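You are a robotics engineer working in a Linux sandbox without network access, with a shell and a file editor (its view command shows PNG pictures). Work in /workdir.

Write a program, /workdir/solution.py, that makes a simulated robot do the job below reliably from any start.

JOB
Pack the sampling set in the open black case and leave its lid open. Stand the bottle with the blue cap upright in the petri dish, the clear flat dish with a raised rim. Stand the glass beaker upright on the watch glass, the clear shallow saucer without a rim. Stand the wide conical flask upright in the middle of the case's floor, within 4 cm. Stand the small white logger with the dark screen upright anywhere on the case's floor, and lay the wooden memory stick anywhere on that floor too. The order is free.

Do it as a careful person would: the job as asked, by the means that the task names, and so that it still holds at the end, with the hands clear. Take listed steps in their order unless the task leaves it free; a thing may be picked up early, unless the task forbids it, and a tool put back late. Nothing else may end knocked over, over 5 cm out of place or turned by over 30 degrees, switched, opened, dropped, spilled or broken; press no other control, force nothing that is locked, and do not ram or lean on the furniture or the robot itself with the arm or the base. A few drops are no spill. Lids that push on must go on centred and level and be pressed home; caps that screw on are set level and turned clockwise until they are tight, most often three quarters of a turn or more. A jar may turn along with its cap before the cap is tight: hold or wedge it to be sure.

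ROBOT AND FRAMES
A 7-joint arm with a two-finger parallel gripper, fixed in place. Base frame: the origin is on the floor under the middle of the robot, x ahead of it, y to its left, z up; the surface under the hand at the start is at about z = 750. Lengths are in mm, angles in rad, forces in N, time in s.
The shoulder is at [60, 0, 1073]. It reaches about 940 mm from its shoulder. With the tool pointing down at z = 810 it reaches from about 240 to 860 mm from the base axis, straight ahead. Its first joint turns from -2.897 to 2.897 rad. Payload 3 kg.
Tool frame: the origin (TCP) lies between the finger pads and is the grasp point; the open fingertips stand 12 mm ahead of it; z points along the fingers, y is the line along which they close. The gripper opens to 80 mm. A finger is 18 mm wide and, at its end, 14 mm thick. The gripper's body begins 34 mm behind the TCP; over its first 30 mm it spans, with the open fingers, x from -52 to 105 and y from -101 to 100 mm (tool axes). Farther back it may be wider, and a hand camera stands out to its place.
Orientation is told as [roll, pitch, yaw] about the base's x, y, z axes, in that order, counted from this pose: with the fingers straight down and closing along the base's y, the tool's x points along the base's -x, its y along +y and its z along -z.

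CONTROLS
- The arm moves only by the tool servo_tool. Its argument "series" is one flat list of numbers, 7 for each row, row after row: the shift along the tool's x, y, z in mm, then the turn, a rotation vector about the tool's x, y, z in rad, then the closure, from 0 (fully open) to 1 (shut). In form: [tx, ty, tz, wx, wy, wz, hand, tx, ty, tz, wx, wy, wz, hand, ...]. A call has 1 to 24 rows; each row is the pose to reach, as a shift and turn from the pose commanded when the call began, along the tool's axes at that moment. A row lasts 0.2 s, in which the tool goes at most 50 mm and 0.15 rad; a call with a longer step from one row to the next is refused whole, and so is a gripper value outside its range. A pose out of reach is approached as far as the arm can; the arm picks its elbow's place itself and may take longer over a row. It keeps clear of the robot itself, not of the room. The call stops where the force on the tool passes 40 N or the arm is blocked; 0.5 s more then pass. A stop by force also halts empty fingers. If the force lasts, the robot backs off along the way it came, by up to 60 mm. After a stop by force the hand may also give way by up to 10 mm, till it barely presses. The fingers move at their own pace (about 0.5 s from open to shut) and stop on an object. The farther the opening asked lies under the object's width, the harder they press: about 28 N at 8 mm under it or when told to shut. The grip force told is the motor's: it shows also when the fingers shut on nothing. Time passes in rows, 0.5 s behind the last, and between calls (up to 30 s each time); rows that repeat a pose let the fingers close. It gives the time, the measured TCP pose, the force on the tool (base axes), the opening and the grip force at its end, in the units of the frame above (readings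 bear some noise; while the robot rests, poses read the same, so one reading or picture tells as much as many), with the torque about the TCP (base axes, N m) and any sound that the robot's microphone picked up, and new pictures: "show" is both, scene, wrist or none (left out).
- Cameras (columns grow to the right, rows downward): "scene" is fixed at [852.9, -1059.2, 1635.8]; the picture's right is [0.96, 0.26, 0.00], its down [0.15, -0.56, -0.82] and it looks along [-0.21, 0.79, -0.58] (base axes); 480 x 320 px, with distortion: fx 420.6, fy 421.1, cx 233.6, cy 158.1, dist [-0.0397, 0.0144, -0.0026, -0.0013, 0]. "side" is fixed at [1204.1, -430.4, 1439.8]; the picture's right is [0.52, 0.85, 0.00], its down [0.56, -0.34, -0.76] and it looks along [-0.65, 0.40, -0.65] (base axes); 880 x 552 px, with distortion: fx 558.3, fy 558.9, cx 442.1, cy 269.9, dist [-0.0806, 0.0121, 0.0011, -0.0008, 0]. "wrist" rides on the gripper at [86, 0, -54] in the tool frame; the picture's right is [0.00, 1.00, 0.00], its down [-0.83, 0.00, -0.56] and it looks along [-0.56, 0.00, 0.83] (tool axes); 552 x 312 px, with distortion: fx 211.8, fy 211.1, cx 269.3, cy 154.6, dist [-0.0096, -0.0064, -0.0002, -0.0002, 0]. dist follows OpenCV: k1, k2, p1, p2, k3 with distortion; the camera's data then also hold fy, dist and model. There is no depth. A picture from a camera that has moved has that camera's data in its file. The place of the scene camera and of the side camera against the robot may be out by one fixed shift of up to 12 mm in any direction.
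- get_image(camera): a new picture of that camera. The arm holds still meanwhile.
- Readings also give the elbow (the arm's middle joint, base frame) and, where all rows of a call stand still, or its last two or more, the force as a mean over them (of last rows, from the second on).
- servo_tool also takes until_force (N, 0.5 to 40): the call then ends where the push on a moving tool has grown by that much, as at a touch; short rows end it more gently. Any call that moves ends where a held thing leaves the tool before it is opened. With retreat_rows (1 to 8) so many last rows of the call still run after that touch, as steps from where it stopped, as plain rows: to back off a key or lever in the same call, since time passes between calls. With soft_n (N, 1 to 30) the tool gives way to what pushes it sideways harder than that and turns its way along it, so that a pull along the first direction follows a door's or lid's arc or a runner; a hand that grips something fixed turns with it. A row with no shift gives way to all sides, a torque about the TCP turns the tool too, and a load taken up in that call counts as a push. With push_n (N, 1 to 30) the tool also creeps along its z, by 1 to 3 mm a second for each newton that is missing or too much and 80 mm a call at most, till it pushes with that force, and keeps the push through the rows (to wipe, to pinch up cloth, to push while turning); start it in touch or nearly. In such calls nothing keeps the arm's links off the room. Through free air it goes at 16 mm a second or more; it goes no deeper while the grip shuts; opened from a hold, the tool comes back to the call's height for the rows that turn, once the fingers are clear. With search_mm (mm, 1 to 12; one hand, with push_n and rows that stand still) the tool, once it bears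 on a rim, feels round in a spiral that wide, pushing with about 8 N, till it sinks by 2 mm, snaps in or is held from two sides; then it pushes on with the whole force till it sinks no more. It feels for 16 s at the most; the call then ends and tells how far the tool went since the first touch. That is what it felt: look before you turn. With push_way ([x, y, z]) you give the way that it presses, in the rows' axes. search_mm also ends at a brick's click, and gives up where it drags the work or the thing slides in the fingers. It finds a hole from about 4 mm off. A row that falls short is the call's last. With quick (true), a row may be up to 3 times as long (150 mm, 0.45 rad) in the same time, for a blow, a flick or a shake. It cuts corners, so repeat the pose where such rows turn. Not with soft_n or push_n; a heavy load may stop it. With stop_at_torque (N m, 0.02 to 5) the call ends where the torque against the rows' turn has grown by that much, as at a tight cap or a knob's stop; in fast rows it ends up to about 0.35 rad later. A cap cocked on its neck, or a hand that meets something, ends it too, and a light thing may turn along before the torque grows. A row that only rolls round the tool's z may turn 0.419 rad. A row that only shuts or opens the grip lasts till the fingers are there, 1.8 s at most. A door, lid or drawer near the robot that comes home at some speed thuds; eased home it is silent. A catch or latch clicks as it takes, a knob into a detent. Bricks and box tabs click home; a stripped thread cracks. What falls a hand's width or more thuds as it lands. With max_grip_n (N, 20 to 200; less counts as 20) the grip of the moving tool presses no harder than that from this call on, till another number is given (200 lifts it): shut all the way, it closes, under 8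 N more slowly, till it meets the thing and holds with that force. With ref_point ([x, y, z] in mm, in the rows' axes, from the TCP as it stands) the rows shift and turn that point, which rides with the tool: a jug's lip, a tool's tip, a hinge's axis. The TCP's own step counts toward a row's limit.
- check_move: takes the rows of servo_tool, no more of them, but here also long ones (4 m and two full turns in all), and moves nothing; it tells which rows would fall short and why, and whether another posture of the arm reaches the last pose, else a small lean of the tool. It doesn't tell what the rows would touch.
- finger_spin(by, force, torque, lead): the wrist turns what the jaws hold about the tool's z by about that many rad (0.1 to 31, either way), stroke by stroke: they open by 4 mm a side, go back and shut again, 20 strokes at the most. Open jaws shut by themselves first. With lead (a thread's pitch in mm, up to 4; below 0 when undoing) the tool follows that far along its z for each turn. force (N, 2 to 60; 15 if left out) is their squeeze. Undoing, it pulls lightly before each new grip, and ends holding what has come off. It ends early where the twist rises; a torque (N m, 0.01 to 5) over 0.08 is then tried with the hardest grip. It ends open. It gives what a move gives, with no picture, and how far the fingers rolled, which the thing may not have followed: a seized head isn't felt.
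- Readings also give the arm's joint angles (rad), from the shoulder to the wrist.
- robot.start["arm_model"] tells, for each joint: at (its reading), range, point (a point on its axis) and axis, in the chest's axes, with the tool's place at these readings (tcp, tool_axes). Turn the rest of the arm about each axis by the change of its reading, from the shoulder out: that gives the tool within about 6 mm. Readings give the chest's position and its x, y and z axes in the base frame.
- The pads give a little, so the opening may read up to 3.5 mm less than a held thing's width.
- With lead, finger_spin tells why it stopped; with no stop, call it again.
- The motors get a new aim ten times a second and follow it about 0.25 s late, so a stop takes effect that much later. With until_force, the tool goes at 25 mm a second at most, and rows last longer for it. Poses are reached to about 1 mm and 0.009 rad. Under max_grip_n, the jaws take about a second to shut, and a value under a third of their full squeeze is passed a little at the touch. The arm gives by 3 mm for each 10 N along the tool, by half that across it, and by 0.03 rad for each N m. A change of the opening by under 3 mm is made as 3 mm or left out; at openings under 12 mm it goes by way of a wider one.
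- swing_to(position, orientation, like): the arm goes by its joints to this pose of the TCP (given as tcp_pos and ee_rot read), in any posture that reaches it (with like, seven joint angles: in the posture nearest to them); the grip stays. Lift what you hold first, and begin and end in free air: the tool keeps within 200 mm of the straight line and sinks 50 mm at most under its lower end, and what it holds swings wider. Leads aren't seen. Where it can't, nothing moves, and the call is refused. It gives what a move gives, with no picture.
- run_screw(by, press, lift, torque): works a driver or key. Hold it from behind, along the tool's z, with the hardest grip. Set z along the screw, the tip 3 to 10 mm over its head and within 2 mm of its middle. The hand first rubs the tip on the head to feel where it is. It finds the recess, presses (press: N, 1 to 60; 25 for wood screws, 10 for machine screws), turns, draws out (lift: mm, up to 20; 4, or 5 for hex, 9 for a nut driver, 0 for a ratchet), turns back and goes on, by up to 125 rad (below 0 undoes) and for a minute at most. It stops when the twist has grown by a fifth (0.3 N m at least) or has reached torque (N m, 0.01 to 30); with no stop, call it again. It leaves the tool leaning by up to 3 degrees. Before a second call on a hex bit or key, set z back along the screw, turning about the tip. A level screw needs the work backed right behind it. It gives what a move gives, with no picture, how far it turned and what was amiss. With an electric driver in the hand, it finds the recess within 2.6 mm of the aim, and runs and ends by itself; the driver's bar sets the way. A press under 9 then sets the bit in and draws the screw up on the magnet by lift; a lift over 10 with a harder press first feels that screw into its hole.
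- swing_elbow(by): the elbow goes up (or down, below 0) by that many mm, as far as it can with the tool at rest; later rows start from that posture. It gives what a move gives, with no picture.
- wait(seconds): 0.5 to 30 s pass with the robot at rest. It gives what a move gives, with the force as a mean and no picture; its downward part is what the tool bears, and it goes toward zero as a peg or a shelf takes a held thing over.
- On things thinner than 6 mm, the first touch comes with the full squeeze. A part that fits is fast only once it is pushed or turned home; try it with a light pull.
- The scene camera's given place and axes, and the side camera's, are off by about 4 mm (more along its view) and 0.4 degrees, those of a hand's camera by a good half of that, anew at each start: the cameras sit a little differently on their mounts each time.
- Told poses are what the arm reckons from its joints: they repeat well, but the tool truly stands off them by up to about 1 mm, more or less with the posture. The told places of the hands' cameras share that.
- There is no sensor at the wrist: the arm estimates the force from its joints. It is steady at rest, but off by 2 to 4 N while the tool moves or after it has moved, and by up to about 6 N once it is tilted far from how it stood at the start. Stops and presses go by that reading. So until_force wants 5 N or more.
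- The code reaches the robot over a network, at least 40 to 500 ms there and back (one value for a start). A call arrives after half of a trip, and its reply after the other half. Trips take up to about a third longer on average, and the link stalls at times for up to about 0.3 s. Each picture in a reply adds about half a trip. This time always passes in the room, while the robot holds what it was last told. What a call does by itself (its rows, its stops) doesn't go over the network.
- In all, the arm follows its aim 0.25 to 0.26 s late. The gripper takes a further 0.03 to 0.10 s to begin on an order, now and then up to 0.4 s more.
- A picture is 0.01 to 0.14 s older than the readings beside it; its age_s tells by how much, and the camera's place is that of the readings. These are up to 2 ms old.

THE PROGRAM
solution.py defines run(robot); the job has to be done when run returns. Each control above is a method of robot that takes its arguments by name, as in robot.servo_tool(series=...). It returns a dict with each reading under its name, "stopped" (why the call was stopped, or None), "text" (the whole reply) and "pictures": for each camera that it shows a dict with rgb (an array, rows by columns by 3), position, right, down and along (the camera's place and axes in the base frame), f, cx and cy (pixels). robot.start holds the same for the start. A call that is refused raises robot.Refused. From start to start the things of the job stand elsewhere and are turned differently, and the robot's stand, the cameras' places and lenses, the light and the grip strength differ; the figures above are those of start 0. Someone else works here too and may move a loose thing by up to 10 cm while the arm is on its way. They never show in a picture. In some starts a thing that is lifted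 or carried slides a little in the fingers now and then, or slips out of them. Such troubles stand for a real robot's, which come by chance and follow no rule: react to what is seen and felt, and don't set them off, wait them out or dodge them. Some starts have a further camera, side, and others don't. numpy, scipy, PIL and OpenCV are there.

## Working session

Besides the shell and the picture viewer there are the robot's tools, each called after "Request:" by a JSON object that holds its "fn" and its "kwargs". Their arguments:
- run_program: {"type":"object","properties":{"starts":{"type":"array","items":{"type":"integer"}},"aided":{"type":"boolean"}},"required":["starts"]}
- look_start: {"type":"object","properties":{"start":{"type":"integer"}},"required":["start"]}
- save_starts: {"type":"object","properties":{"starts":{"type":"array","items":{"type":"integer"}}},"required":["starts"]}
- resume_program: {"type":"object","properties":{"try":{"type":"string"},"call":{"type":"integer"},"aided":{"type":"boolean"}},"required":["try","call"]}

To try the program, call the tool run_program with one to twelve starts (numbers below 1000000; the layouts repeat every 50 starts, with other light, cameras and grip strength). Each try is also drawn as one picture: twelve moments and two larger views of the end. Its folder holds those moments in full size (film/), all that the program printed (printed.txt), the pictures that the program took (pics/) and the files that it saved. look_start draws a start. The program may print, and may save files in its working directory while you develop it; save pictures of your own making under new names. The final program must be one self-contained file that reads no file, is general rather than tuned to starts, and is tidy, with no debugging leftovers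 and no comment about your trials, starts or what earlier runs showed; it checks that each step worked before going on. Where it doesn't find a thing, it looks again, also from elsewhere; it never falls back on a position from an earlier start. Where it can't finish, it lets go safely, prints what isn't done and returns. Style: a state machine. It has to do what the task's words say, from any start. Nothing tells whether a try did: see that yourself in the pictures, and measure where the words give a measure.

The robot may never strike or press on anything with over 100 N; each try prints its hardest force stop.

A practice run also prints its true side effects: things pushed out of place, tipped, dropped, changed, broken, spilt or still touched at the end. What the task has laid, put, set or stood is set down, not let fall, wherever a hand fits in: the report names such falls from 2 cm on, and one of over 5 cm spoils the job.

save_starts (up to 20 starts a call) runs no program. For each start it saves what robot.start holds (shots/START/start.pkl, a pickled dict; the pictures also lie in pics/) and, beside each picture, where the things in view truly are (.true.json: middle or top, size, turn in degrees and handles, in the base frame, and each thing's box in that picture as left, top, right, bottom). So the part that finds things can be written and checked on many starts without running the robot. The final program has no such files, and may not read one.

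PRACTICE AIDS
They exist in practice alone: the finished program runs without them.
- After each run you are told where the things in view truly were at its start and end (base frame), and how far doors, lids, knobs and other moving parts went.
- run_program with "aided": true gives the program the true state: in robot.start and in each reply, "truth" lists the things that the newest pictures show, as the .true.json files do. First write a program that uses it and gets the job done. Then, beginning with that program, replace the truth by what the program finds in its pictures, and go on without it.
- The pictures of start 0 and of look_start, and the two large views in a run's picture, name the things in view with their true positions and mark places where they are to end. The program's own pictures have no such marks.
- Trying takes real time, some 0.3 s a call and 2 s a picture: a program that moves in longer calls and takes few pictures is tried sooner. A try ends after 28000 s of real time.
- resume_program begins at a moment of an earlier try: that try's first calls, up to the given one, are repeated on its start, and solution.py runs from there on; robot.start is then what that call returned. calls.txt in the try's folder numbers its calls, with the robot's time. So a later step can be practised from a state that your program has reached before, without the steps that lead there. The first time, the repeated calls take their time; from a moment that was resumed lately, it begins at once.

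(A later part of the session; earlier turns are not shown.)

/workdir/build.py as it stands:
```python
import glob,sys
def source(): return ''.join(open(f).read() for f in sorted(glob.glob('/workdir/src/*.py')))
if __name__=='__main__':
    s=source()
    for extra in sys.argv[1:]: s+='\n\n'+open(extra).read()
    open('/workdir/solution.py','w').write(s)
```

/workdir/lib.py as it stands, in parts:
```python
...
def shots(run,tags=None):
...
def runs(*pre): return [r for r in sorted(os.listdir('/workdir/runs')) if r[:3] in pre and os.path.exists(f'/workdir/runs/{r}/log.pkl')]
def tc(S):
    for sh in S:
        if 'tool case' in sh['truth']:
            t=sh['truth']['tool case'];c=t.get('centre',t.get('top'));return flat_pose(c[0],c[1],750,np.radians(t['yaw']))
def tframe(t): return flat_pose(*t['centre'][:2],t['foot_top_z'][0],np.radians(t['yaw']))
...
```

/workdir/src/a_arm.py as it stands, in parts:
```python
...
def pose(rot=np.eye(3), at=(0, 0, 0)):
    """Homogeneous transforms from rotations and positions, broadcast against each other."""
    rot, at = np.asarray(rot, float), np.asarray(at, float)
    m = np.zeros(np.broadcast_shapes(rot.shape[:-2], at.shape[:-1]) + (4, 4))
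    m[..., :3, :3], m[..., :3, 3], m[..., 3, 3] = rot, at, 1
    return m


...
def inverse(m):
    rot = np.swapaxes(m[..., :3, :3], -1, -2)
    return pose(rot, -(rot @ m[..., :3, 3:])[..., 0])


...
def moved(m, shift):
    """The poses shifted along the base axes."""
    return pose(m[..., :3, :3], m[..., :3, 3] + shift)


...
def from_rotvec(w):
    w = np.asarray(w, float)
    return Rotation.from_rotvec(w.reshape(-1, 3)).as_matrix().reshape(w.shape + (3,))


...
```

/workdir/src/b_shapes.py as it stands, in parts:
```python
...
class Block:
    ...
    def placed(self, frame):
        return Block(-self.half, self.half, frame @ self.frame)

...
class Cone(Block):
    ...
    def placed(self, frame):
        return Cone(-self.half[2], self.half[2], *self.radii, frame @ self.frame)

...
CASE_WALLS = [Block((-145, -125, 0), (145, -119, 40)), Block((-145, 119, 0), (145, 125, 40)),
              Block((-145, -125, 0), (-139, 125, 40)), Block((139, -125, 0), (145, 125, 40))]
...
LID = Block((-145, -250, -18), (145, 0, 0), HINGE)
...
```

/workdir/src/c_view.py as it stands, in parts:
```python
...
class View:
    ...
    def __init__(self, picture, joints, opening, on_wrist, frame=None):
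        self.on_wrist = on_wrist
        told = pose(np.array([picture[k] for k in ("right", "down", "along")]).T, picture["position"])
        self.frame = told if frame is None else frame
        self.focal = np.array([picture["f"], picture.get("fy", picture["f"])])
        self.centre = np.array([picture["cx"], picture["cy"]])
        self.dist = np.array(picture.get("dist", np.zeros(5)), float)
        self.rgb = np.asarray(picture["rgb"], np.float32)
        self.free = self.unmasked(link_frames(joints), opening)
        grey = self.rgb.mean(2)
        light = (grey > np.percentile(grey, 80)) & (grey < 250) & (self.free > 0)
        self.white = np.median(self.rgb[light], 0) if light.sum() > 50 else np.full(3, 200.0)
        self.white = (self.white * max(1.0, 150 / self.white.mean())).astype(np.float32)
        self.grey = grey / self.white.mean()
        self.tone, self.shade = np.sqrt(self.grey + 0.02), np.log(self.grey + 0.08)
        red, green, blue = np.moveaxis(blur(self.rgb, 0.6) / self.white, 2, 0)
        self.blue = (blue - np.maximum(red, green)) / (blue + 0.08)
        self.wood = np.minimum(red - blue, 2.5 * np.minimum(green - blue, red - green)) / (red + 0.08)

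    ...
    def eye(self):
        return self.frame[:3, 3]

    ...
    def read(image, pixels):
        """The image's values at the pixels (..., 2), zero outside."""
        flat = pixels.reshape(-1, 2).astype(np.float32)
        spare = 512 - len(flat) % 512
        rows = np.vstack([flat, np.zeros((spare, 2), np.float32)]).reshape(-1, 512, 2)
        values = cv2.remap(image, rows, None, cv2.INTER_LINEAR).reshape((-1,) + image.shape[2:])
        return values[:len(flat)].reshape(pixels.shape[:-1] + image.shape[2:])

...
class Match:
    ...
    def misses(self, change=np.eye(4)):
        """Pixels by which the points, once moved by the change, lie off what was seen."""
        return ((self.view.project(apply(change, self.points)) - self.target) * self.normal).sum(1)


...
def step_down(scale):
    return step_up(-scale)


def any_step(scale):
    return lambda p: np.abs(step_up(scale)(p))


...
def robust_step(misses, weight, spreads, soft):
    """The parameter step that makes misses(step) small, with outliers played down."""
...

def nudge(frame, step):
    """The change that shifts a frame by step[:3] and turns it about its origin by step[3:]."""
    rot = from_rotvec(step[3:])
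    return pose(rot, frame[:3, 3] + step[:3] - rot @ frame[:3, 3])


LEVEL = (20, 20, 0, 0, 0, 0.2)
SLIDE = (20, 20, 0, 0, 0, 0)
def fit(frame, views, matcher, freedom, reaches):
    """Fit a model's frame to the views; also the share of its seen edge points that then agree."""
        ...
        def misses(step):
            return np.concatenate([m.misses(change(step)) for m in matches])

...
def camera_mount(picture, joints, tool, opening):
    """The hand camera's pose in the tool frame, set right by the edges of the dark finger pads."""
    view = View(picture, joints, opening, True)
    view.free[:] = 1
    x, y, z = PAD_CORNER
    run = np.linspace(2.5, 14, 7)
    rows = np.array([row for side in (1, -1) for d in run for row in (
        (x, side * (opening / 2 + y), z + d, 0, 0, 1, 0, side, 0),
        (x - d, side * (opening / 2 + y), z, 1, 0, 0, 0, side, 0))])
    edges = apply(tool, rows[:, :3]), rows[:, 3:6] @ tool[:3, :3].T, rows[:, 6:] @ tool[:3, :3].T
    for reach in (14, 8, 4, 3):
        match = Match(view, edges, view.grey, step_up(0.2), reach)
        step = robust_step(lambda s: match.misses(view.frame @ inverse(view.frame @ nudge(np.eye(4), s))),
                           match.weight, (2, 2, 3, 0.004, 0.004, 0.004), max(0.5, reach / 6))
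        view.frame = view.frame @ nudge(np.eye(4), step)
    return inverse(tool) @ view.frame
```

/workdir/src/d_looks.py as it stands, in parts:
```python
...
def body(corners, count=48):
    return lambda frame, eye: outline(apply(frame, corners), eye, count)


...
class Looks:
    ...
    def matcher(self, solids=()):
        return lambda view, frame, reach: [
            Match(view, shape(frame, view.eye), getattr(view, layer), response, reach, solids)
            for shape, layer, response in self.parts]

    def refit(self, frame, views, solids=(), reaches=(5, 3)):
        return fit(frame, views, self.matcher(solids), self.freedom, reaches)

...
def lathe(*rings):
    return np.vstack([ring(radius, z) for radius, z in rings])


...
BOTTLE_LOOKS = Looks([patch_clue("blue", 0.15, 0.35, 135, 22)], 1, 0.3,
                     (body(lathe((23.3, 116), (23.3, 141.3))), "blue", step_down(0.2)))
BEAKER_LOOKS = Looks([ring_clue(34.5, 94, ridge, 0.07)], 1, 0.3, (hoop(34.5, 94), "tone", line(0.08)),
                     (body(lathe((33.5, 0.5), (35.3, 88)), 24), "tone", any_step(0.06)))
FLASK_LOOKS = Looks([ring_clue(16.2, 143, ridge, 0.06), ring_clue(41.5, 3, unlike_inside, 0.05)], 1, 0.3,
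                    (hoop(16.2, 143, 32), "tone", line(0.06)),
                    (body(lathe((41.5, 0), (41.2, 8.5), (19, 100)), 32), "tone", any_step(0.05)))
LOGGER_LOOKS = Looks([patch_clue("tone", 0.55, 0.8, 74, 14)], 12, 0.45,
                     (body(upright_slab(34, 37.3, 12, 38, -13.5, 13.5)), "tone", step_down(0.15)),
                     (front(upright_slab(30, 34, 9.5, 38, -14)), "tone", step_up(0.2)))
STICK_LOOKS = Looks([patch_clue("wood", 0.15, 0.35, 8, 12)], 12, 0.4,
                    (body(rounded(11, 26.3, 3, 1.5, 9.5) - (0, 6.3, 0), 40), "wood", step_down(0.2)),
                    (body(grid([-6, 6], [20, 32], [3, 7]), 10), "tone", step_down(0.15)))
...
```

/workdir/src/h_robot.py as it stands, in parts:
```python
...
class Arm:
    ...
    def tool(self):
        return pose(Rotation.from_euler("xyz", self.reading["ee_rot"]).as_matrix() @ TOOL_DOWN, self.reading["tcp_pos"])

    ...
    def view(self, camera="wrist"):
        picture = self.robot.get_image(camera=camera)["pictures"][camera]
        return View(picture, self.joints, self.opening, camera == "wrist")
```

View /workdir/v/a.png

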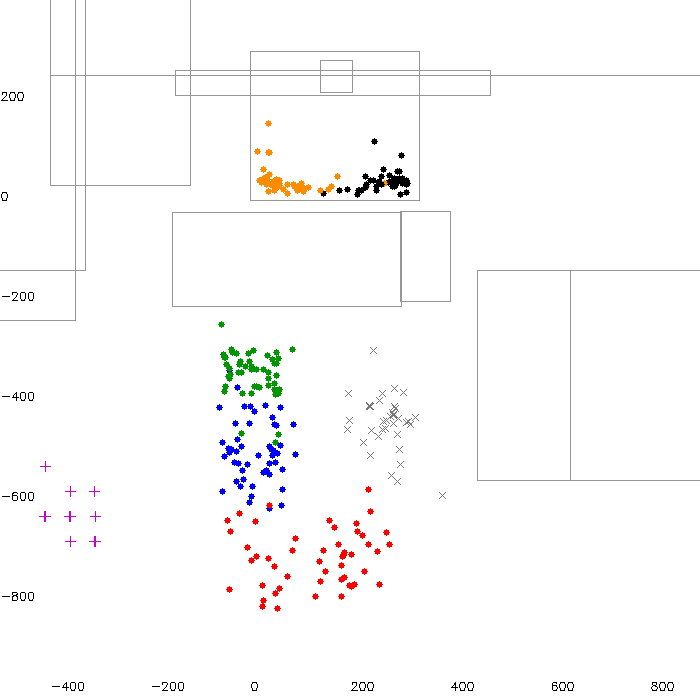

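```bash
cd /workdir && python - <<'E'
s=open('src/c_view.py').read()
old=s[s.index('def nudge'):s.index('LEVEL = (')]
s=s.replace(old,'''def nudge(frame, step):
    """The change that shifts a frame by step[:3] and turns it by step[3:], along and about its own axes."""
    return frame @ pose(from_rotvec(step[3:]), step[:3]) @ inverse(frame)


''')
s=s.replace('''        step = robust_step(lambda s: match.misses(view.frame @ inverse(view.frame @ nudge(np.eye(4), s))),
                           match.weight, (2, 2, 3, 0.004, 0.004, 0.004), max(0.5, reach / 6))
        view.frame = view.frame @ nudge(np.eye(4), step)''','''        step = robust_step(lambda s: match.misses(inverse(nudge(view.frame, s))),
                           match.weight, (2, 2, 3, 0.004, 0.004, 0.004), max(0.5, reach / 6))
        view.frame = nudge(view.frame, step) @ view.frame''')
open('src/c_view.py','w').write(s)
s=open('src/d_looks.py').read()
s=s.replace('''"blue", step_down(0.2)))''','''"blue", step_down(0.2)),
                     (body(lathe((34, 1), (35, 6), (35, 96)), 24), "tone", any_step(0.06)))''')
open('src/d_looks.py','w').write(s)
E
cat > t9.py <<'E'
from lib import *
TN={'bottle':'water bottle','beaker':'lab beaker','flask':'conical flask','logger':'room logger','stick':'wooden memory stick'}
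LK=dict(bottle=BOTTLE_LOOKS,beaker=BEAKER_LOOKS,flask=FLASK_LOOKS,logger=LOGGER_LOOKS,stick=STICK_LOOKS)
R={}
for run in runs('006','007'):
    S=shots(run,['lift','carry','down','left','pre','end']);C=tc(S)
    for sh in S:
      for k in (LK if sh['tag']=='end' else [sh['tag'].split()[0]]):
        ph=sh['tag'].split()[-1];t=sh['truth'].get(TN[k]);L=LK[k];v=sh['view']
        if t is None: R.setdefault((k,ph),[]).append([np.nan]*5);continue
        F=tframe(t)
        if k=='beaker': F=moved(F,F[:3,0]*1.7)
        if ph in('left','pre','end'):
            so=placed([LID]+CASE_WALLS,C)
            f,a=L.refit(F,[v],so);g,b=L.refit(moved(F,[25,-20,0]),[v],so);R.setdefault((k,ph),[]).append([np.linalg.norm((f-F)[:2,3]),0,0,a,b]);continue
        off=inverse(sh['tool'])@F;mt=lambda v,tool,reach:L.matcher()(v,tool@off,reach)
        t2,a=fit(sh['tool'],[v],mt,(4,0,4,0,.02,0),(10,5,3));_,b=fit(sh['tool'],[v],mt,(.01,0,0,0,0,0),(3,))
        e=inverse(F)@t2@off;R.setdefault((k,ph),[]).append([np.linalg.norm(e[:2,3]),abs(e[2,3]),np.degrees(np.arccos(min(1,e[2,2]))),a,b])
for k,v in sorted(R.items()):
    v=np.array(v);print(f'{k[0]:7s}{k[1]:6s}',len(v),int(np.isnan(v[:,0]).sum()),'xy,z,tilt med',np.nanmedian(v[:,:3],0).round(1),'max',np.nanmax(v[:,:3],0).round(1),'agree',np.nanpercentile(v[:,3],[0,15,50]),'other',np.nanpercentile(v[:,4],[0,50,100]))
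E
python t9.py
```

```text
beaker carry  11 0 xy,z,tilt med [2.3 1.6 1.1] max [7.4 4.1 1.5] agree [0.2  0.23 0.3 ] other [0.08 0.12 0.27]
beaker down   11 0 xy,z,tilt med [1.6 1.7 1.5] max [6.2 4.4 2.8] agree [0.22 0.24 0.27] other [0.09 0.16 0.37]
beaker end    24 0 xy,z,tilt med [4.4 0.  0. ] max [7.1 0.  0. ] agree [0.   0.34 0.41] other [0.11 0.2  0.39]
beaker left   11 0 xy,z,tilt med [2.1 0.  0. ] max [4.1 0.  0. ] agree [0.23 0.27 0.31] other [0.09 0.14 0.21]
beaker lift   11 0 xy,z,tilt med [1.7 2.3 1.6] max [6.1 4.8 5.1] agree [0.18 0.24 0.3 ] other [0.1  0.13 0.38]
beaker pre    12 0 xy,z,tilt med [2.2 0.  0. ] max [4.3 0.  0. ] agree [0.24 0.28 0.38] other [0.09 0.13 0.2 ]
bottle carry  13 0 xy,z,tilt med [1.8 2.5 1.4] max [25.9  5.7  3.3] agree [0.13 0.21 0.34] other [0.08 0.16 0.33]
bottle down   11 0 xy,z,tilt med [0.6 2.7 1.2] max [7.  6.  2.7] agree [0.12 0.29 0.46] other [0.07 0.17 0.23]
bottle end    24 0 xy,z,tilt med [5.5 0.  0. ] max [10.  0.  0.] agree [0.   0.41 0.59] other [0.   0.13 0.23]
bottle left   11 0 xy,z,tilt med [4.2 0.  0. ] max [6.1 0.  0. ] agree [0.33 0.36 0.59] other [0.07 0.1  0.16]
bottle lift   12 0 xy,z,tilt med [1.1 2.3 0.8] max [5.7 7.5 2.7] agree [0.15 0.25 0.33] other [0.11 0.14 0.3 ]
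bottle pre    12 0 xy,z,tilt med [3.7 0.  0. ] max [5.3 0.  0. ] agree [0.25 0.36 0.47] other [0.07 0.1  0.14]
flask  carry  10 0 xy,z,tilt med [2.6 1.7 1.6] max [5.5 6.9 2.2] agree [0.18 0.26 0.35] other [0.16 0.26 0.32]
flask  down   10 0 xy,z,tilt med [2.8 1.7 1.2] max [6.4 5.  2.4] agree [0.23 0.26 0.36] other [0.16 0.27 0.38]
flask  end    24 0 xy,z,tilt med [4.9 0.  0. ] max [11.7  0.   0. ] agree [0.   0.41 0.55] other [0.   0.21 0.34]
flask  left   10 0 xy,z,tilt med [2.6 0.  0. ] max [5. 0. 0.] agree [0.32 0.41 0.45] other [0.13 0.19 0.26]
flask  lift   10 0 xy,z,tilt med [2.6 1.8 1.2] max [4.  4.6 2.7] agree [0.21 0.27 0.42] other [0.15 0.25 0.33]
flask  pre    11 0 xy,z,tilt med [3.3 0.  0. ] max [6. 0. 0.] agree [0.39 0.41 0.5 ] other [0.13 0.18 0.23]
logger carry  12 0 xy,z,tilt med [1.9 1.5 0.6] max [8.5 8.5 2.2] agree [0.05 0.19 0.31] other [0.   0.09 0.38]
logger down   12 0 xy,z,tilt med [2.5 1.3 0.6] max [15.4 10.7  2.4] agree [0.04 0.2  0.31] other [0.   0.07 0.45]
logger end    24 0 xy,z,tilt med [5.2 0.  0. ] max [9. 0. 0.] agree [0.   0.5  0.68] other [0.   0.11 0.25]
logger left   12 0 xy,z,tilt med [3.7 0.  0. ] max [15.3  0.   0. ] agree [0.24 0.3  0.54] other [0.   0.1  0.23]
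logger lift   12 0 xy,z,tilt med [2.9 1.2 0.9] max [ 7.  12.7  4.4] agree [0.   0.14 0.24] other [0.   0.07 0.41]
logger pre    12 0 xy,z,tilt med [3.6 0.  0. ] max [5. 0. 0.] agree [0.12 0.33 0.4 ] other [0.03 0.06 0.3 ]
stick  carry  12 0 xy,z,tilt med [3.6 4.9 0.7] max [11.5  8.3  4.7] agree [0.17 0.22 0.31] other [0.02 0.07 0.25]
stick  down   12 0 xy,z,tilt med [3.3 2.  1.8] max [7.5 6.9 4. ] agree [0.06 0.22 0.32] other [0.02 0.07 0.29]
stick  end    24 0 xy,z,tilt med [4.6 0.  0. ] max [7.3 0.  0. ] agree [0.   0.57 0.8 ] other [0.   0.09 0.25]
stick  left   12 0 xy,z,tilt med [3. 0. 0.] max [4.4 0.  0. ] agree [0.1  0.27 0.51] other [0.06 0.1  0.21]
stick  lift   12 0 xy,z,tilt med [2.7 3.3 1.3] max [9.6 7.5 4.4] agree [0.07 0.22 0.32] other [0.05 0.1  0.39]
stick  pre    12 0 xy,z,tilt med [3.3 0.  0. ] max [4.6 0.  0. ] agree [0.19 0.31 0.5 ] other [0.06 0.1  0.33]
```

```bash
cd /workdir && python - <<'E'
s=open('src/c_view.py').read()
s=s.replace("step[:3]) @ inverse(frame)","step[:3]) @ np.linalg.inv(frame)")
s=s.replace('''        told = pose(np.array([picture[k] for k in ("right", "down", "along")]).T, picture["position"])
        self.frame = told if frame is None else frame''','''        axes = Rotation.from_matrix(np.array([picture[k] for k in ("right", "down", "along")]).T).as_matrix()
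        self.frame = pose(axes, picture["position"]) if frame is None else frame''')
open('src/c_view.py','w').write(s)
E
python t9.py
```

```text
beaker carry  11 0 xy,z,tilt med [1.3 1.5 0.7] max [5.5 3.  2. ] agree [0.26 0.32 0.42] other [0.18 0.25 0.49]
beaker down   11 0 xy,z,tilt med [0.7 0.9 0.5] max [6.7 3.1 2.6] agree [0.26 0.3  0.41] other [0.19 0.22 0.52]
beaker end    24 0 xy,z,tilt med [1.2 0.  0. ] max [4.1 0.  0. ] agree [0.29 0.37 0.42] other [0.13 0.21 0.38]
beaker left   11 0 xy,z,tilt med [1.1 0.  0. ] max [2.3 0.  0. ] agree [0.23 0.4  0.42] other [0.08 0.14 0.18]
beaker lift   11 0 xy,z,tilt med [1.  0.8 0.8] max [1.8 2.  2.2] agree [0.33 0.41 0.5 ] other [0.23 0.31 0.47]
beaker pre    12 0 xy,z,tilt med [0.7 0.  0. ] max [1.4 0.  0. ] agree [0.33 0.47 0.49] other [0.09 0.12 0.25]
bottle carry  13 0 xy,z,tilt med [0.8 1.6 1. ] max [25.9  3.3  3.3] agree [0.13 0.58 0.61] other [0.21 0.25 0.56]
bottle down   11 0 xy,z,tilt med [0.5 1.3 0.9] max [5.4 2.5 2.4] agree [0.43 0.55 0.6 ] other [0.14 0.29 0.47]
bottle end    24 0 xy,z,tilt med [1.3 0.  0. ] max [3.1 0.  0. ] agree [0.   0.39 0.59] other [0.   0.13 0.3 ]
bottle left   11 0 xy,z,tilt med [0.8 0.  0. ] max [1.1 0.  0. ] agree [0.41 0.42 0.48] other [0.06 0.1  0.17]
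bottle lift   12 0 xy,z,tilt med [1.7 0.6 1. ] max [6.8 2.9 2.8] agree [0.45 0.52 0.58] other [0.23 0.46 0.62]
bottle pre    12 0 xy,z,tilt med [0.6 0.  0. ] max [1.4 0.  0. ] agree [0.35 0.56 0.63] other [0.06 0.11 0.16]
flask  carry  10 0 xy,z,tilt med [0.3 0.9 0.4] max [1.2 8.6 3.4] agree [0.43 0.47 0.53] other [0.3  0.47 0.63]
flask  down   10 0 xy,z,tilt med [0.4 1.8 0.3] max [1.4 4.  1.4] agree [0.33 0.5  0.57] other [0.32 0.41 0.6 ]
flask  end    24 0 xy,z,tilt med [1.3 0.  0. ] max [4. 0. 0.] agree [0.   0.5  0.61] other [0.   0.22 0.34]
flask  left   10 0 xy,z,tilt med [1.2 0.  0. ] max [1.9 0.  0. ] agree [0.45 0.48 0.52] other [0.12 0.18 0.31]
flask  lift   10 0 xy,z,tilt med [0.4 1.  0.8] max [2.2 8.6 2.9] agree [0.34 0.4  0.49] other [0.26 0.36 0.51]
flask  pre    11 0 xy,z,tilt med [0.8 0.  0. ] max [2.5 0.  0. ] agree [0.43 0.5  0.63] other [0.13 0.2  0.27]
logger carry  12 0 xy,z,tilt med [0.6 0.9 0.8] max [1.9 2.9 1.9] agree [0.39 0.44 0.52] other [0.11 0.37 0.54]
logger down   12 0 xy,z,tilt med [1.  1.2 0.7] max [5.2 3.  2.3] agree [0.19 0.3  0.41] other [0.05 0.24 0.6 ]
logger end    24 0 xy,z,tilt med [0.9 0.  0. ] max [5.7 0.  0. ] agree [0.   0.5  0.68] other [0.   0.12 0.34]
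logger left   12 0 xy,z,tilt med [1. 0. 0.] max [2.2 0.  0. ] agree [0.58 0.64 0.74] other [0.   0.08 0.32]
logger lift   12 0 xy,z,tilt med [1.  0.7 1.1] max [5.7 4.5 4.4] agree [0.22 0.34 0.43] other [0.09 0.36 0.73]
logger pre    12 0 xy,z,tilt med [0.9 0.  0. ] max [2.7 0.  0. ] agree [0.57 0.67 0.77] other [0.04 0.08 0.32]
stick  carry  12 0 xy,z,tilt med [1.5 0.4 0.9] max [5.1 2.8 3.2] agree [0.37 0.42 0.47] other [0.07 0.33 0.5 ]
stick  down   12 0 xy,z,tilt med [1.9 1.  1.3] max [4.7 2.4 3.6] agree [0.16 0.35 0.52] other [0.07 0.39 0.63]
stick  end    24 0 xy,z,tilt med [1.1 0.  0. ] max [4.8 0.  0. ] agree [0.   0.58 0.79] other [0.   0.09 0.29]
stick  left   12 0 xy,z,tilt med [0.7 0.  0. ] max [1.2 0.  0. ] agree [0.48 0.68 0.74] other [0.04 0.1  0.23]
stick  lift   12 0 xy,z,tilt med [0.7 0.5 0.9] max [5.6 2.2 3.4] agree [0.27 0.44 0.57] other [0.05 0.47 0.62]
stick  pre    12 0 xy,z,tilt med [0.5 0.  0. ] max [1.1 0.  0. ] agree [0.66 0.71 0.75] other [0.06 0.1  0.27]
```

```bash
cd /workdir && wc -l src/*.py x/*.py && cat src/a_arm.py src/b_shapes.py
```

```text
  192 src/a_arm.py
  125 src/b_shapes.py
  315 src/c_view.py
   68 src/d_find.py
  118 src/d_looks.py
   77 src/d_more.py
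   90 src/e_things.py
  167 src/f_plan.py
  163 src/g_world.py
   75 src/h_robot.py
   83 x/aided.py
   22 x/swing.py
 1495 total
import cv2
import numpy as np
from scipy.sparse.csgraph import dijkstra
from scipy.spatial.transform import Rotation


# ---------------------------------------------------------------- geometry

UP = np.array([0.0, 0.0, 1.0])
TOOL_DOWN = np.diag([-1.0, 1.0, -1.0])


def turn(axis, angle):
    """Rotation matrices about the x (0), y (1) or z (2) axis."""
    angle = np.asarray(angle, float)
    i, j = (axis + 1) % 3, (axis + 2) % 3
    m = np.zeros(angle.shape + (3, 3))
    m[..., axis, axis] = 1
    m[..., i, i] = m[..., j, j] = np.cos(angle)
    m[..., j, i] = np.sin(angle)
    m[..., i, j] = -m[..., j, i]
    return m


def pose(rot=np.eye(3), at=(0, 0, 0)):
    """Homogeneous transforms from rotations and positions, broadcast against each other."""
    rot, at = np.asarray(rot, float), np.asarray(at, float)
    m = np.zeros(np.broadcast_shapes(rot.shape[:-2], at.shape[:-1]) + (4, 4))
    m[..., :3, :3], m[..., :3, 3], m[..., 3, 3] = rot, at, 1
    return m


def flat_pose(x, y, z, yaw=0.0):
    return pose(turn(2, yaw), np.stack(np.broadcast_arrays(x, y, z), -1))


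def inverse(m):
    rot = np.swapaxes(m[..., :3, :3], -1, -2)
    return pose(rot, -(rot @ m[..., :3, 3:])[..., 0])


def apply(m, points):
    """Points (n, 3) carried by transforms (..., 4, 4)."""
    return np.asarray(points, float) @ np.swapaxes(m[..., :3, :3], -1, -2) + m[..., None, :3, 3]


def moved(m, shift):
    """The poses shifted along the base axes."""
    return pose(m[..., :3, :3], m[..., :3, 3] + shift)


def unit(vectors):
    return vectors / (np.linalg.norm(vectors, axis=-1, keepdims=True) + 1e-9)


def yaw_of(m):
    return np.arctan2(m[..., 1, 0], m[..., 0, 0])


def rotvec(rot):
    return Rotation.from_matrix(rot.reshape(-1, 3, 3)).as_rotvec().reshape(rot.shape[:-1])


def from_rotvec(w):
    w = np.asarray(w, float)
    return Rotation.from_rotvec(w.reshape(-1, 3)).as_matrix().reshape(w.shape + (3,))


def between(a, b, share):
    """The pose at that share of the straight way from a to b."""
    w = rotvec(np.swapaxes(a[..., :3, :3], -1, -2) @ b[..., :3, :3])
    return pose(a[..., :3, :3] @ from_rotvec(w * share),
                a[..., :3, 3] + share * (b[..., :3, 3] - a[..., :3, 3]))


def tool_axes(yaw, tilt=0.0):
    """Fingers down, turned by yaw; a positive tilt swings their tips towards the camera's side."""
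    return turn(2, yaw) @ turn(1, tilt) @ TOOL_DOWN


def grid(*axes):
    """Every combination of the values, one a row."""
    return np.stack(np.meshgrid(*axes, indexing="ij"), -1).reshape(-1, len(axes)).astype(float)


# ---------------------------------------------------------------- the arm

SHOULDER = np.array([60.0, 0.0, 1073.0])
QUARTER = np.pi / 2
LINKS = [pose(at=SHOULDER), pose(turn(0, -QUARTER)), pose(turn(0, QUARTER), (0, -316, 0)),
         pose(turn(0, QUARTER), (82.5, 0, 0)), pose(turn(0, -QUARTER), (-82.5, 384, 0)),
         pose(turn(0, QUARTER)), pose(turn(0, QUARTER), (88, 0, 0))]
FLANGE_TO_TCP = pose(turn(2, 0.75 * np.pi), (0, 0, 207))
JOINT_SIGN = np.array([1, 1, 1, -1, 1, -1, 1])
JOINT_ZERO = np.array([0, 0, 0, 0, 0, np.pi, np.pi / 4])
JOINT_LOW = np.array([-2.75, -1.65, -2.75, 0.56, -2.75, -0.48, -3.55])
JOINT_HIGH = np.array([2.75, 1.65, 2.75, 2.96, 2.75, 3.0, 1.98])


def link_frames(q):
    """Frames of the seven links and of the tool, (..., 8, 4, 4), for joint readings (..., 7)."""
    spins = pose(turn(2, np.asarray(q) * JOINT_SIGN + JOINT_ZERO))
    frames, m = [], np.eye(4)
    for k, link in enumerate(LINKS):
        m = m @ link @ spins[..., k, :, :]
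        frames.append(m)
    return np.stack(frames + [m @ FLANGE_TO_TCP], -3)


def tool_pose(q):
    return link_frames(q)[..., 7, :, :]


def solve_joints(goal, q, rounds=25):
    """Least-motion joint angles that bring the tool from q to the goals, and which ones get there."""
    q = np.array(np.broadcast_to(q, goal.shape[:-2] + (7,)))
    size, busy = np.zeros(len(q)), np.arange(len(q))
    for k in range(rounds + 1):
        if not len(busy):
            break
        frames = link_frames(q[busy])
        tool = frames[:, 7]
        error = np.concatenate([(goal[busy, :3, 3] - tool[:, :3, 3]) / 400,
                                rotvec(goal[busy, :3, :3] @ np.swapaxes(tool[:, :3, :3], 1, 2))], 1)
        size[busy] = np.linalg.norm(error, axis=1)
        axes = frames[:, :7, :3, 2] * JOINT_SIGN[:, None]
        lever = (tool[:, None, :3, 3] - frames[:, :7, :3, 3]) / 400
        jac = np.concatenate([np.cross(axes, lever), axes], 2)
        damping = (1e-4 + 0.02 * size[busy])[:, None, None] * np.eye(6)
        step = (jac @ np.linalg.solve(np.swapaxes(jac, 1, 2) @ jac + damping, error[..., None]))[..., 0]
        step /= np.maximum(1, np.abs(step).max(1, keepdims=True) / 0.5)
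        q[busy] = np.clip(q[busy] + step, JOINT_LOW, JOINT_HIGH)
        busy = busy[size[busy] > 5e-4]
    return q, size < 2e-3


def natural_joints(goal, swivel=0.0):
    """Elbow-up postures for the goals, with the elbow swung sideways by about that angle."""
    reach = goal[:, :3, 3] - 207 * goal[:, :3, 2] - SHOULDER
    bearing = np.arctan2(reach[:, 1], reach[:, 0])
    out = np.maximum(np.hypot(reach[:, 0], reach[:, 1]) - 80, 50)
    span = np.clip(np.hypot(out, reach[:, 2]), 250, 712)
    q = np.zeros((len(goal), 7))
    q[:, 3] = 0.467 + np.arccos((span ** 2 - 326.6 ** 2 - 392.8 ** 2) / (2 * 326.6 * 392.8))
    q[:, 1] = np.arctan2(out, reach[:, 2]) - 0.255 - np.arccos(
        (span ** 2 + 326.6 ** 2 - 392.8 ** 2) / (2 * span * 326.6))
    q[:, 0], q[:, 2] = bearing - swivel, swivel
    local = np.einsum("nij,ni->nj", link_frames(q)[:, 3, :3, :3], goal[:, :3, 2])
    q[:, 4] = np.arctan2(-local[:, 2], local[:, 0])
    q[:, 5] = np.arccos(np.clip(local[:, 1], -1, 1))
    rest = np.swapaxes(tool_pose(q)[:, :3, :3], 1, 2) @ goal[:, :3, :3]
    middle = (JOINT_LOW[6] + JOINT_HIGH[6]) / 2
    q[:, 6] = (yaw_of(rest) - middle + np.pi) % (2 * np.pi) - np.pi + middle
    return solve_joints(goal, np.clip(q, JOINT_LOW, JOINT_HIGH))


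def balls(points, radius):
    points = np.asarray(points, float).reshape(-1, 3)
    return np.column_stack([points, np.broadcast_to(radius, len(points))])


ARM_BALLS = {
    2: balls([(0, 0, -110), (40, 30, -50), (82, 55, 0)], 66),
    3: balls([(0, 0, 55), (-40, 45, 30), (-82, 95, 0)], 66),
    4: np.vstack([balls([(0, 0, -220), (0, 25, -175), (0, 30, 0), (0, 78, 0)], 57),
                  balls([(0, 70, -135), (0, 85, -95), (0, 92, -55)], 42)]),
    5: balls([(0, 0, 8), (45, 10, 5), (88, 33, 0), (88, -10, 0)], 52),
    6: np.vstack([balls([(0, 0, 70)], 48), balls([(25, 45, 82), (45, 25, 82), (45, 62, 86), (62, 45, 86)], 26)]),
}
PALM_BALLS = np.vstack([
    balls(grid([-3, 3], np.linspace(-84, 84, 11), [-51]), 18),
    balls(grid([-5, 5], np.linspace(-80, 80, 7), [-76]), 25),
    balls(grid([0], np.linspace(-72, 72, 7), [-98]), 32),
    balls(grid([-42], [-8, 8], [-52, -72]), 14),
    balls([(90, 0, -60)], 22), balls([(72, 0, -74), (55, 0, -86)], 13)])


def hand_balls(opening):
    """The hand as balls in the tool frame."""
    finger = np.vstack([balls(grid([-4, 4], [5, 9], [6.5, -2]), 5.8),
                        balls([(0, 10, -12), (0, 14, -21), (0, 16, -30)], (10, 11, 12))])
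    finger[:, 1] += opening / 2
    return np.vstack([finger, finger * (1, -1, 1, 1), PALM_BALLS])


FINGER_BALLS = 22


def arm_balls(frames):
    """Centres (..., n, 3) and radii of the balls that cover the links from the elbow on."""
    return (np.concatenate([apply(frames[..., k, :, :], b[:, :3]) for k, b in ARM_BALLS.items()], -2),
            np.concatenate([b[:, 3] for b in ARM_BALLS.values()]))


# ---------------------------------------------------------------- solids

class Block:
    """A box between two corners, given in some frame."""

    def __init__(self, low, high, frame=np.eye(4)):
        low, high = np.array(low, float), np.array(high, float)
        self.half = (high - low) / 2
        self.frame = frame @ pose(at=(low + high) / 2)

    def placed(self, frame):
        return Block(-self.half, self.half, frame @ self.frame)

    def local(self, points):
        return (points - self.frame[:3, 3]) @ self.frame[:3, :3]

    def distance(self, points):
        p = self.local(points)
        a, b, c = (np.abs(p[..., k]) - self.half[k] for k in range(3))
        outside = np.sqrt(np.maximum(a, 0) ** 2 + np.maximum(b, 0) ** 2 + np.maximum(c, 0) ** 2)
        return outside + np.minimum(np.maximum(np.maximum(a, b), c), 0)

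    def hides(self, eye, points):
        """Whether the block lies between the eye and each point."""
        a = self.local(eye)
        way = self.local(points) - a
        way = np.where(np.abs(way) < 1e-6, 1e-6, way)
        near, far = (-self.half - a) / way, (self.half - a) / way
        enter, leave = np.minimum(near, far).max(-1), np.maximum(near, far).min(-1)
        return (enter < leave) & (leave > 0) & (enter < 1)


class Cone(Block):
    """A round solid about a frame's z, from one height and radius to another."""

    def __init__(self, z0, z1, r0, r1, frame=np.eye(4)):
        wide = max(r0, r1)
        super().__init__((-wide, -wide, z0), (wide, wide, z1), frame)
        self.radii = r0, r1

    def placed(self, frame):
        return Cone(-self.half[2], self.half[2], *self.radii, frame @ self.frame)

    def distance(self, points):
        p = self.local(points)
        slope = (self.radii[1] - self.radii[0]) / (2 * self.half[2])
        radius = np.mean(self.radii) + slope * np.clip(p[..., 2], -self.half[2], self.half[2])
        a = (np.hypot(p[..., 0], p[..., 1]) - radius) / np.hypot(1, slope)
        b = np.abs(p[..., 2]) - self.half[2]
        return np.hypot(np.maximum(a, 0), np.maximum(b, 0)) + np.minimum(np.maximum(a, b), 0)

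    def hides(self, eye, points):
        share = np.linspace(0, 1, 60)[:, None, None]
        return self.distance(eye + share * (points - eye)).min(0) < 0


def placed(solids, frame):
    return [s.placed(frame) for s in solids]


def clearance(centres, radii, solids, cap=40.0):
    """The least gap, up to cap, between each set of balls (..., n, 3) and the solids."""
    gap = np.full(centres.shape[:-2], cap)
    if not centres.size:
        return gap
    middle = centres.mean(-2)
    spread = (np.linalg.norm(centres - middle[..., None, :], axis=-1) + radii).max(-1)
    for solid in solids:
        near = solid.distance(middle) - spread < gap
        if near.any():
            gap[near] = np.minimum(gap[near], (solid.distance(centres[near]) - radii).min(-1))
    return gap


def ring(radius, z, count=48):
    angle = np.arange(count) * 2 * np.pi / count
    return np.column_stack([radius * np.cos(angle), radius * np.sin(angle), np.full(count, float(z))])


def rounded(half_x, half_y, radius, *levels):
    """The corners of a slab with rounded upright edges."""
    arc = ring(radius, 0, 24) @ turn(2, 1e-3).T
    plan = arc + np.sign(arc) * (half_x - radius, half_y - radius, 0)
    plan = np.vstack([plan, plan * (1, -1, 1), plan * (-1, 1, 1)])
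    return np.vstack([plan + z * UP for z in levels])


def segment(a, b, count):
    return np.linspace(np.array(a, float), np.array(b, float), count)


# ---------------------------------------------------------------- sizes of the furniture and the case

BENCH_Z = 750.0
BENCH = Block((-2000, -2000, -100), (2000, 2000, 0), pose(at=(0, 0, BENCH_Z)))

# The workstation's frame lies on the bench at the computer's front left corner, y towards the wall.
COMPUTER_TOP = 96.0
COMPUTER = Block((0, 0, 0), (338, 298, COMPUTER_TOP))
KEYBOARD = Block((-223, -87, 0), (223, 87, 22), flat_pose(74, -119, 0, 0.025))
MONITOR = Block((-150, 0, 0), (480, 50, 385), pose(turn(0, -0.06), (0, 198, 180)))
ANALYSER = Block((-1100, -240, 0), (-350, 420, 460))
WORKSTATION = [
    COMPUTER, MONITOR, ANALYSER,
    Block((-155, -212, 0), (303, -25, 28)),
    Block((300, -202, 0), (400, -22, 38)),
    Block((140, 215, 0), (205, 280, 300)),
    Block((-1100, -140, 460), (-330, 420, 900)),
    Block((-400, 30, 440), (-120, 420, 900)),
    Block((-400, 250, 0), (1200, 500, 1000)),
    Block((455, -560, 0), (1200, -140, 45)),
    Block((640, -560, 0), (1200, -140, 130)),
]

# The case's frame lies on the bench under its middle, y towards the hinge.
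FLOOR_Z = 4.0
CASE_BODY = Block((-145, -125, 0), (145, 125, 40))
CASE_WALLS = [Block((-145, -125, 0), (145, -119, 40)), Block((-145, 119, 0), (145, 125, 40)),
              Block((-145, -125, 0), (-139, 125, 40)), Block((139, -125, 0), (145, 125, 40))]
CASE_FLOOR = Block((-145, -125, -20), (145, 125, FLOOR_Z))
HINGE = pose(turn(0, np.radians(-100)), (0, 125, 58))
LID = Block((-145, -250, -18), (145, 0, 0), HINGE)
LID_CATCH = Block((-40, -262, -18), (40, -250, 0), HINGE)
```

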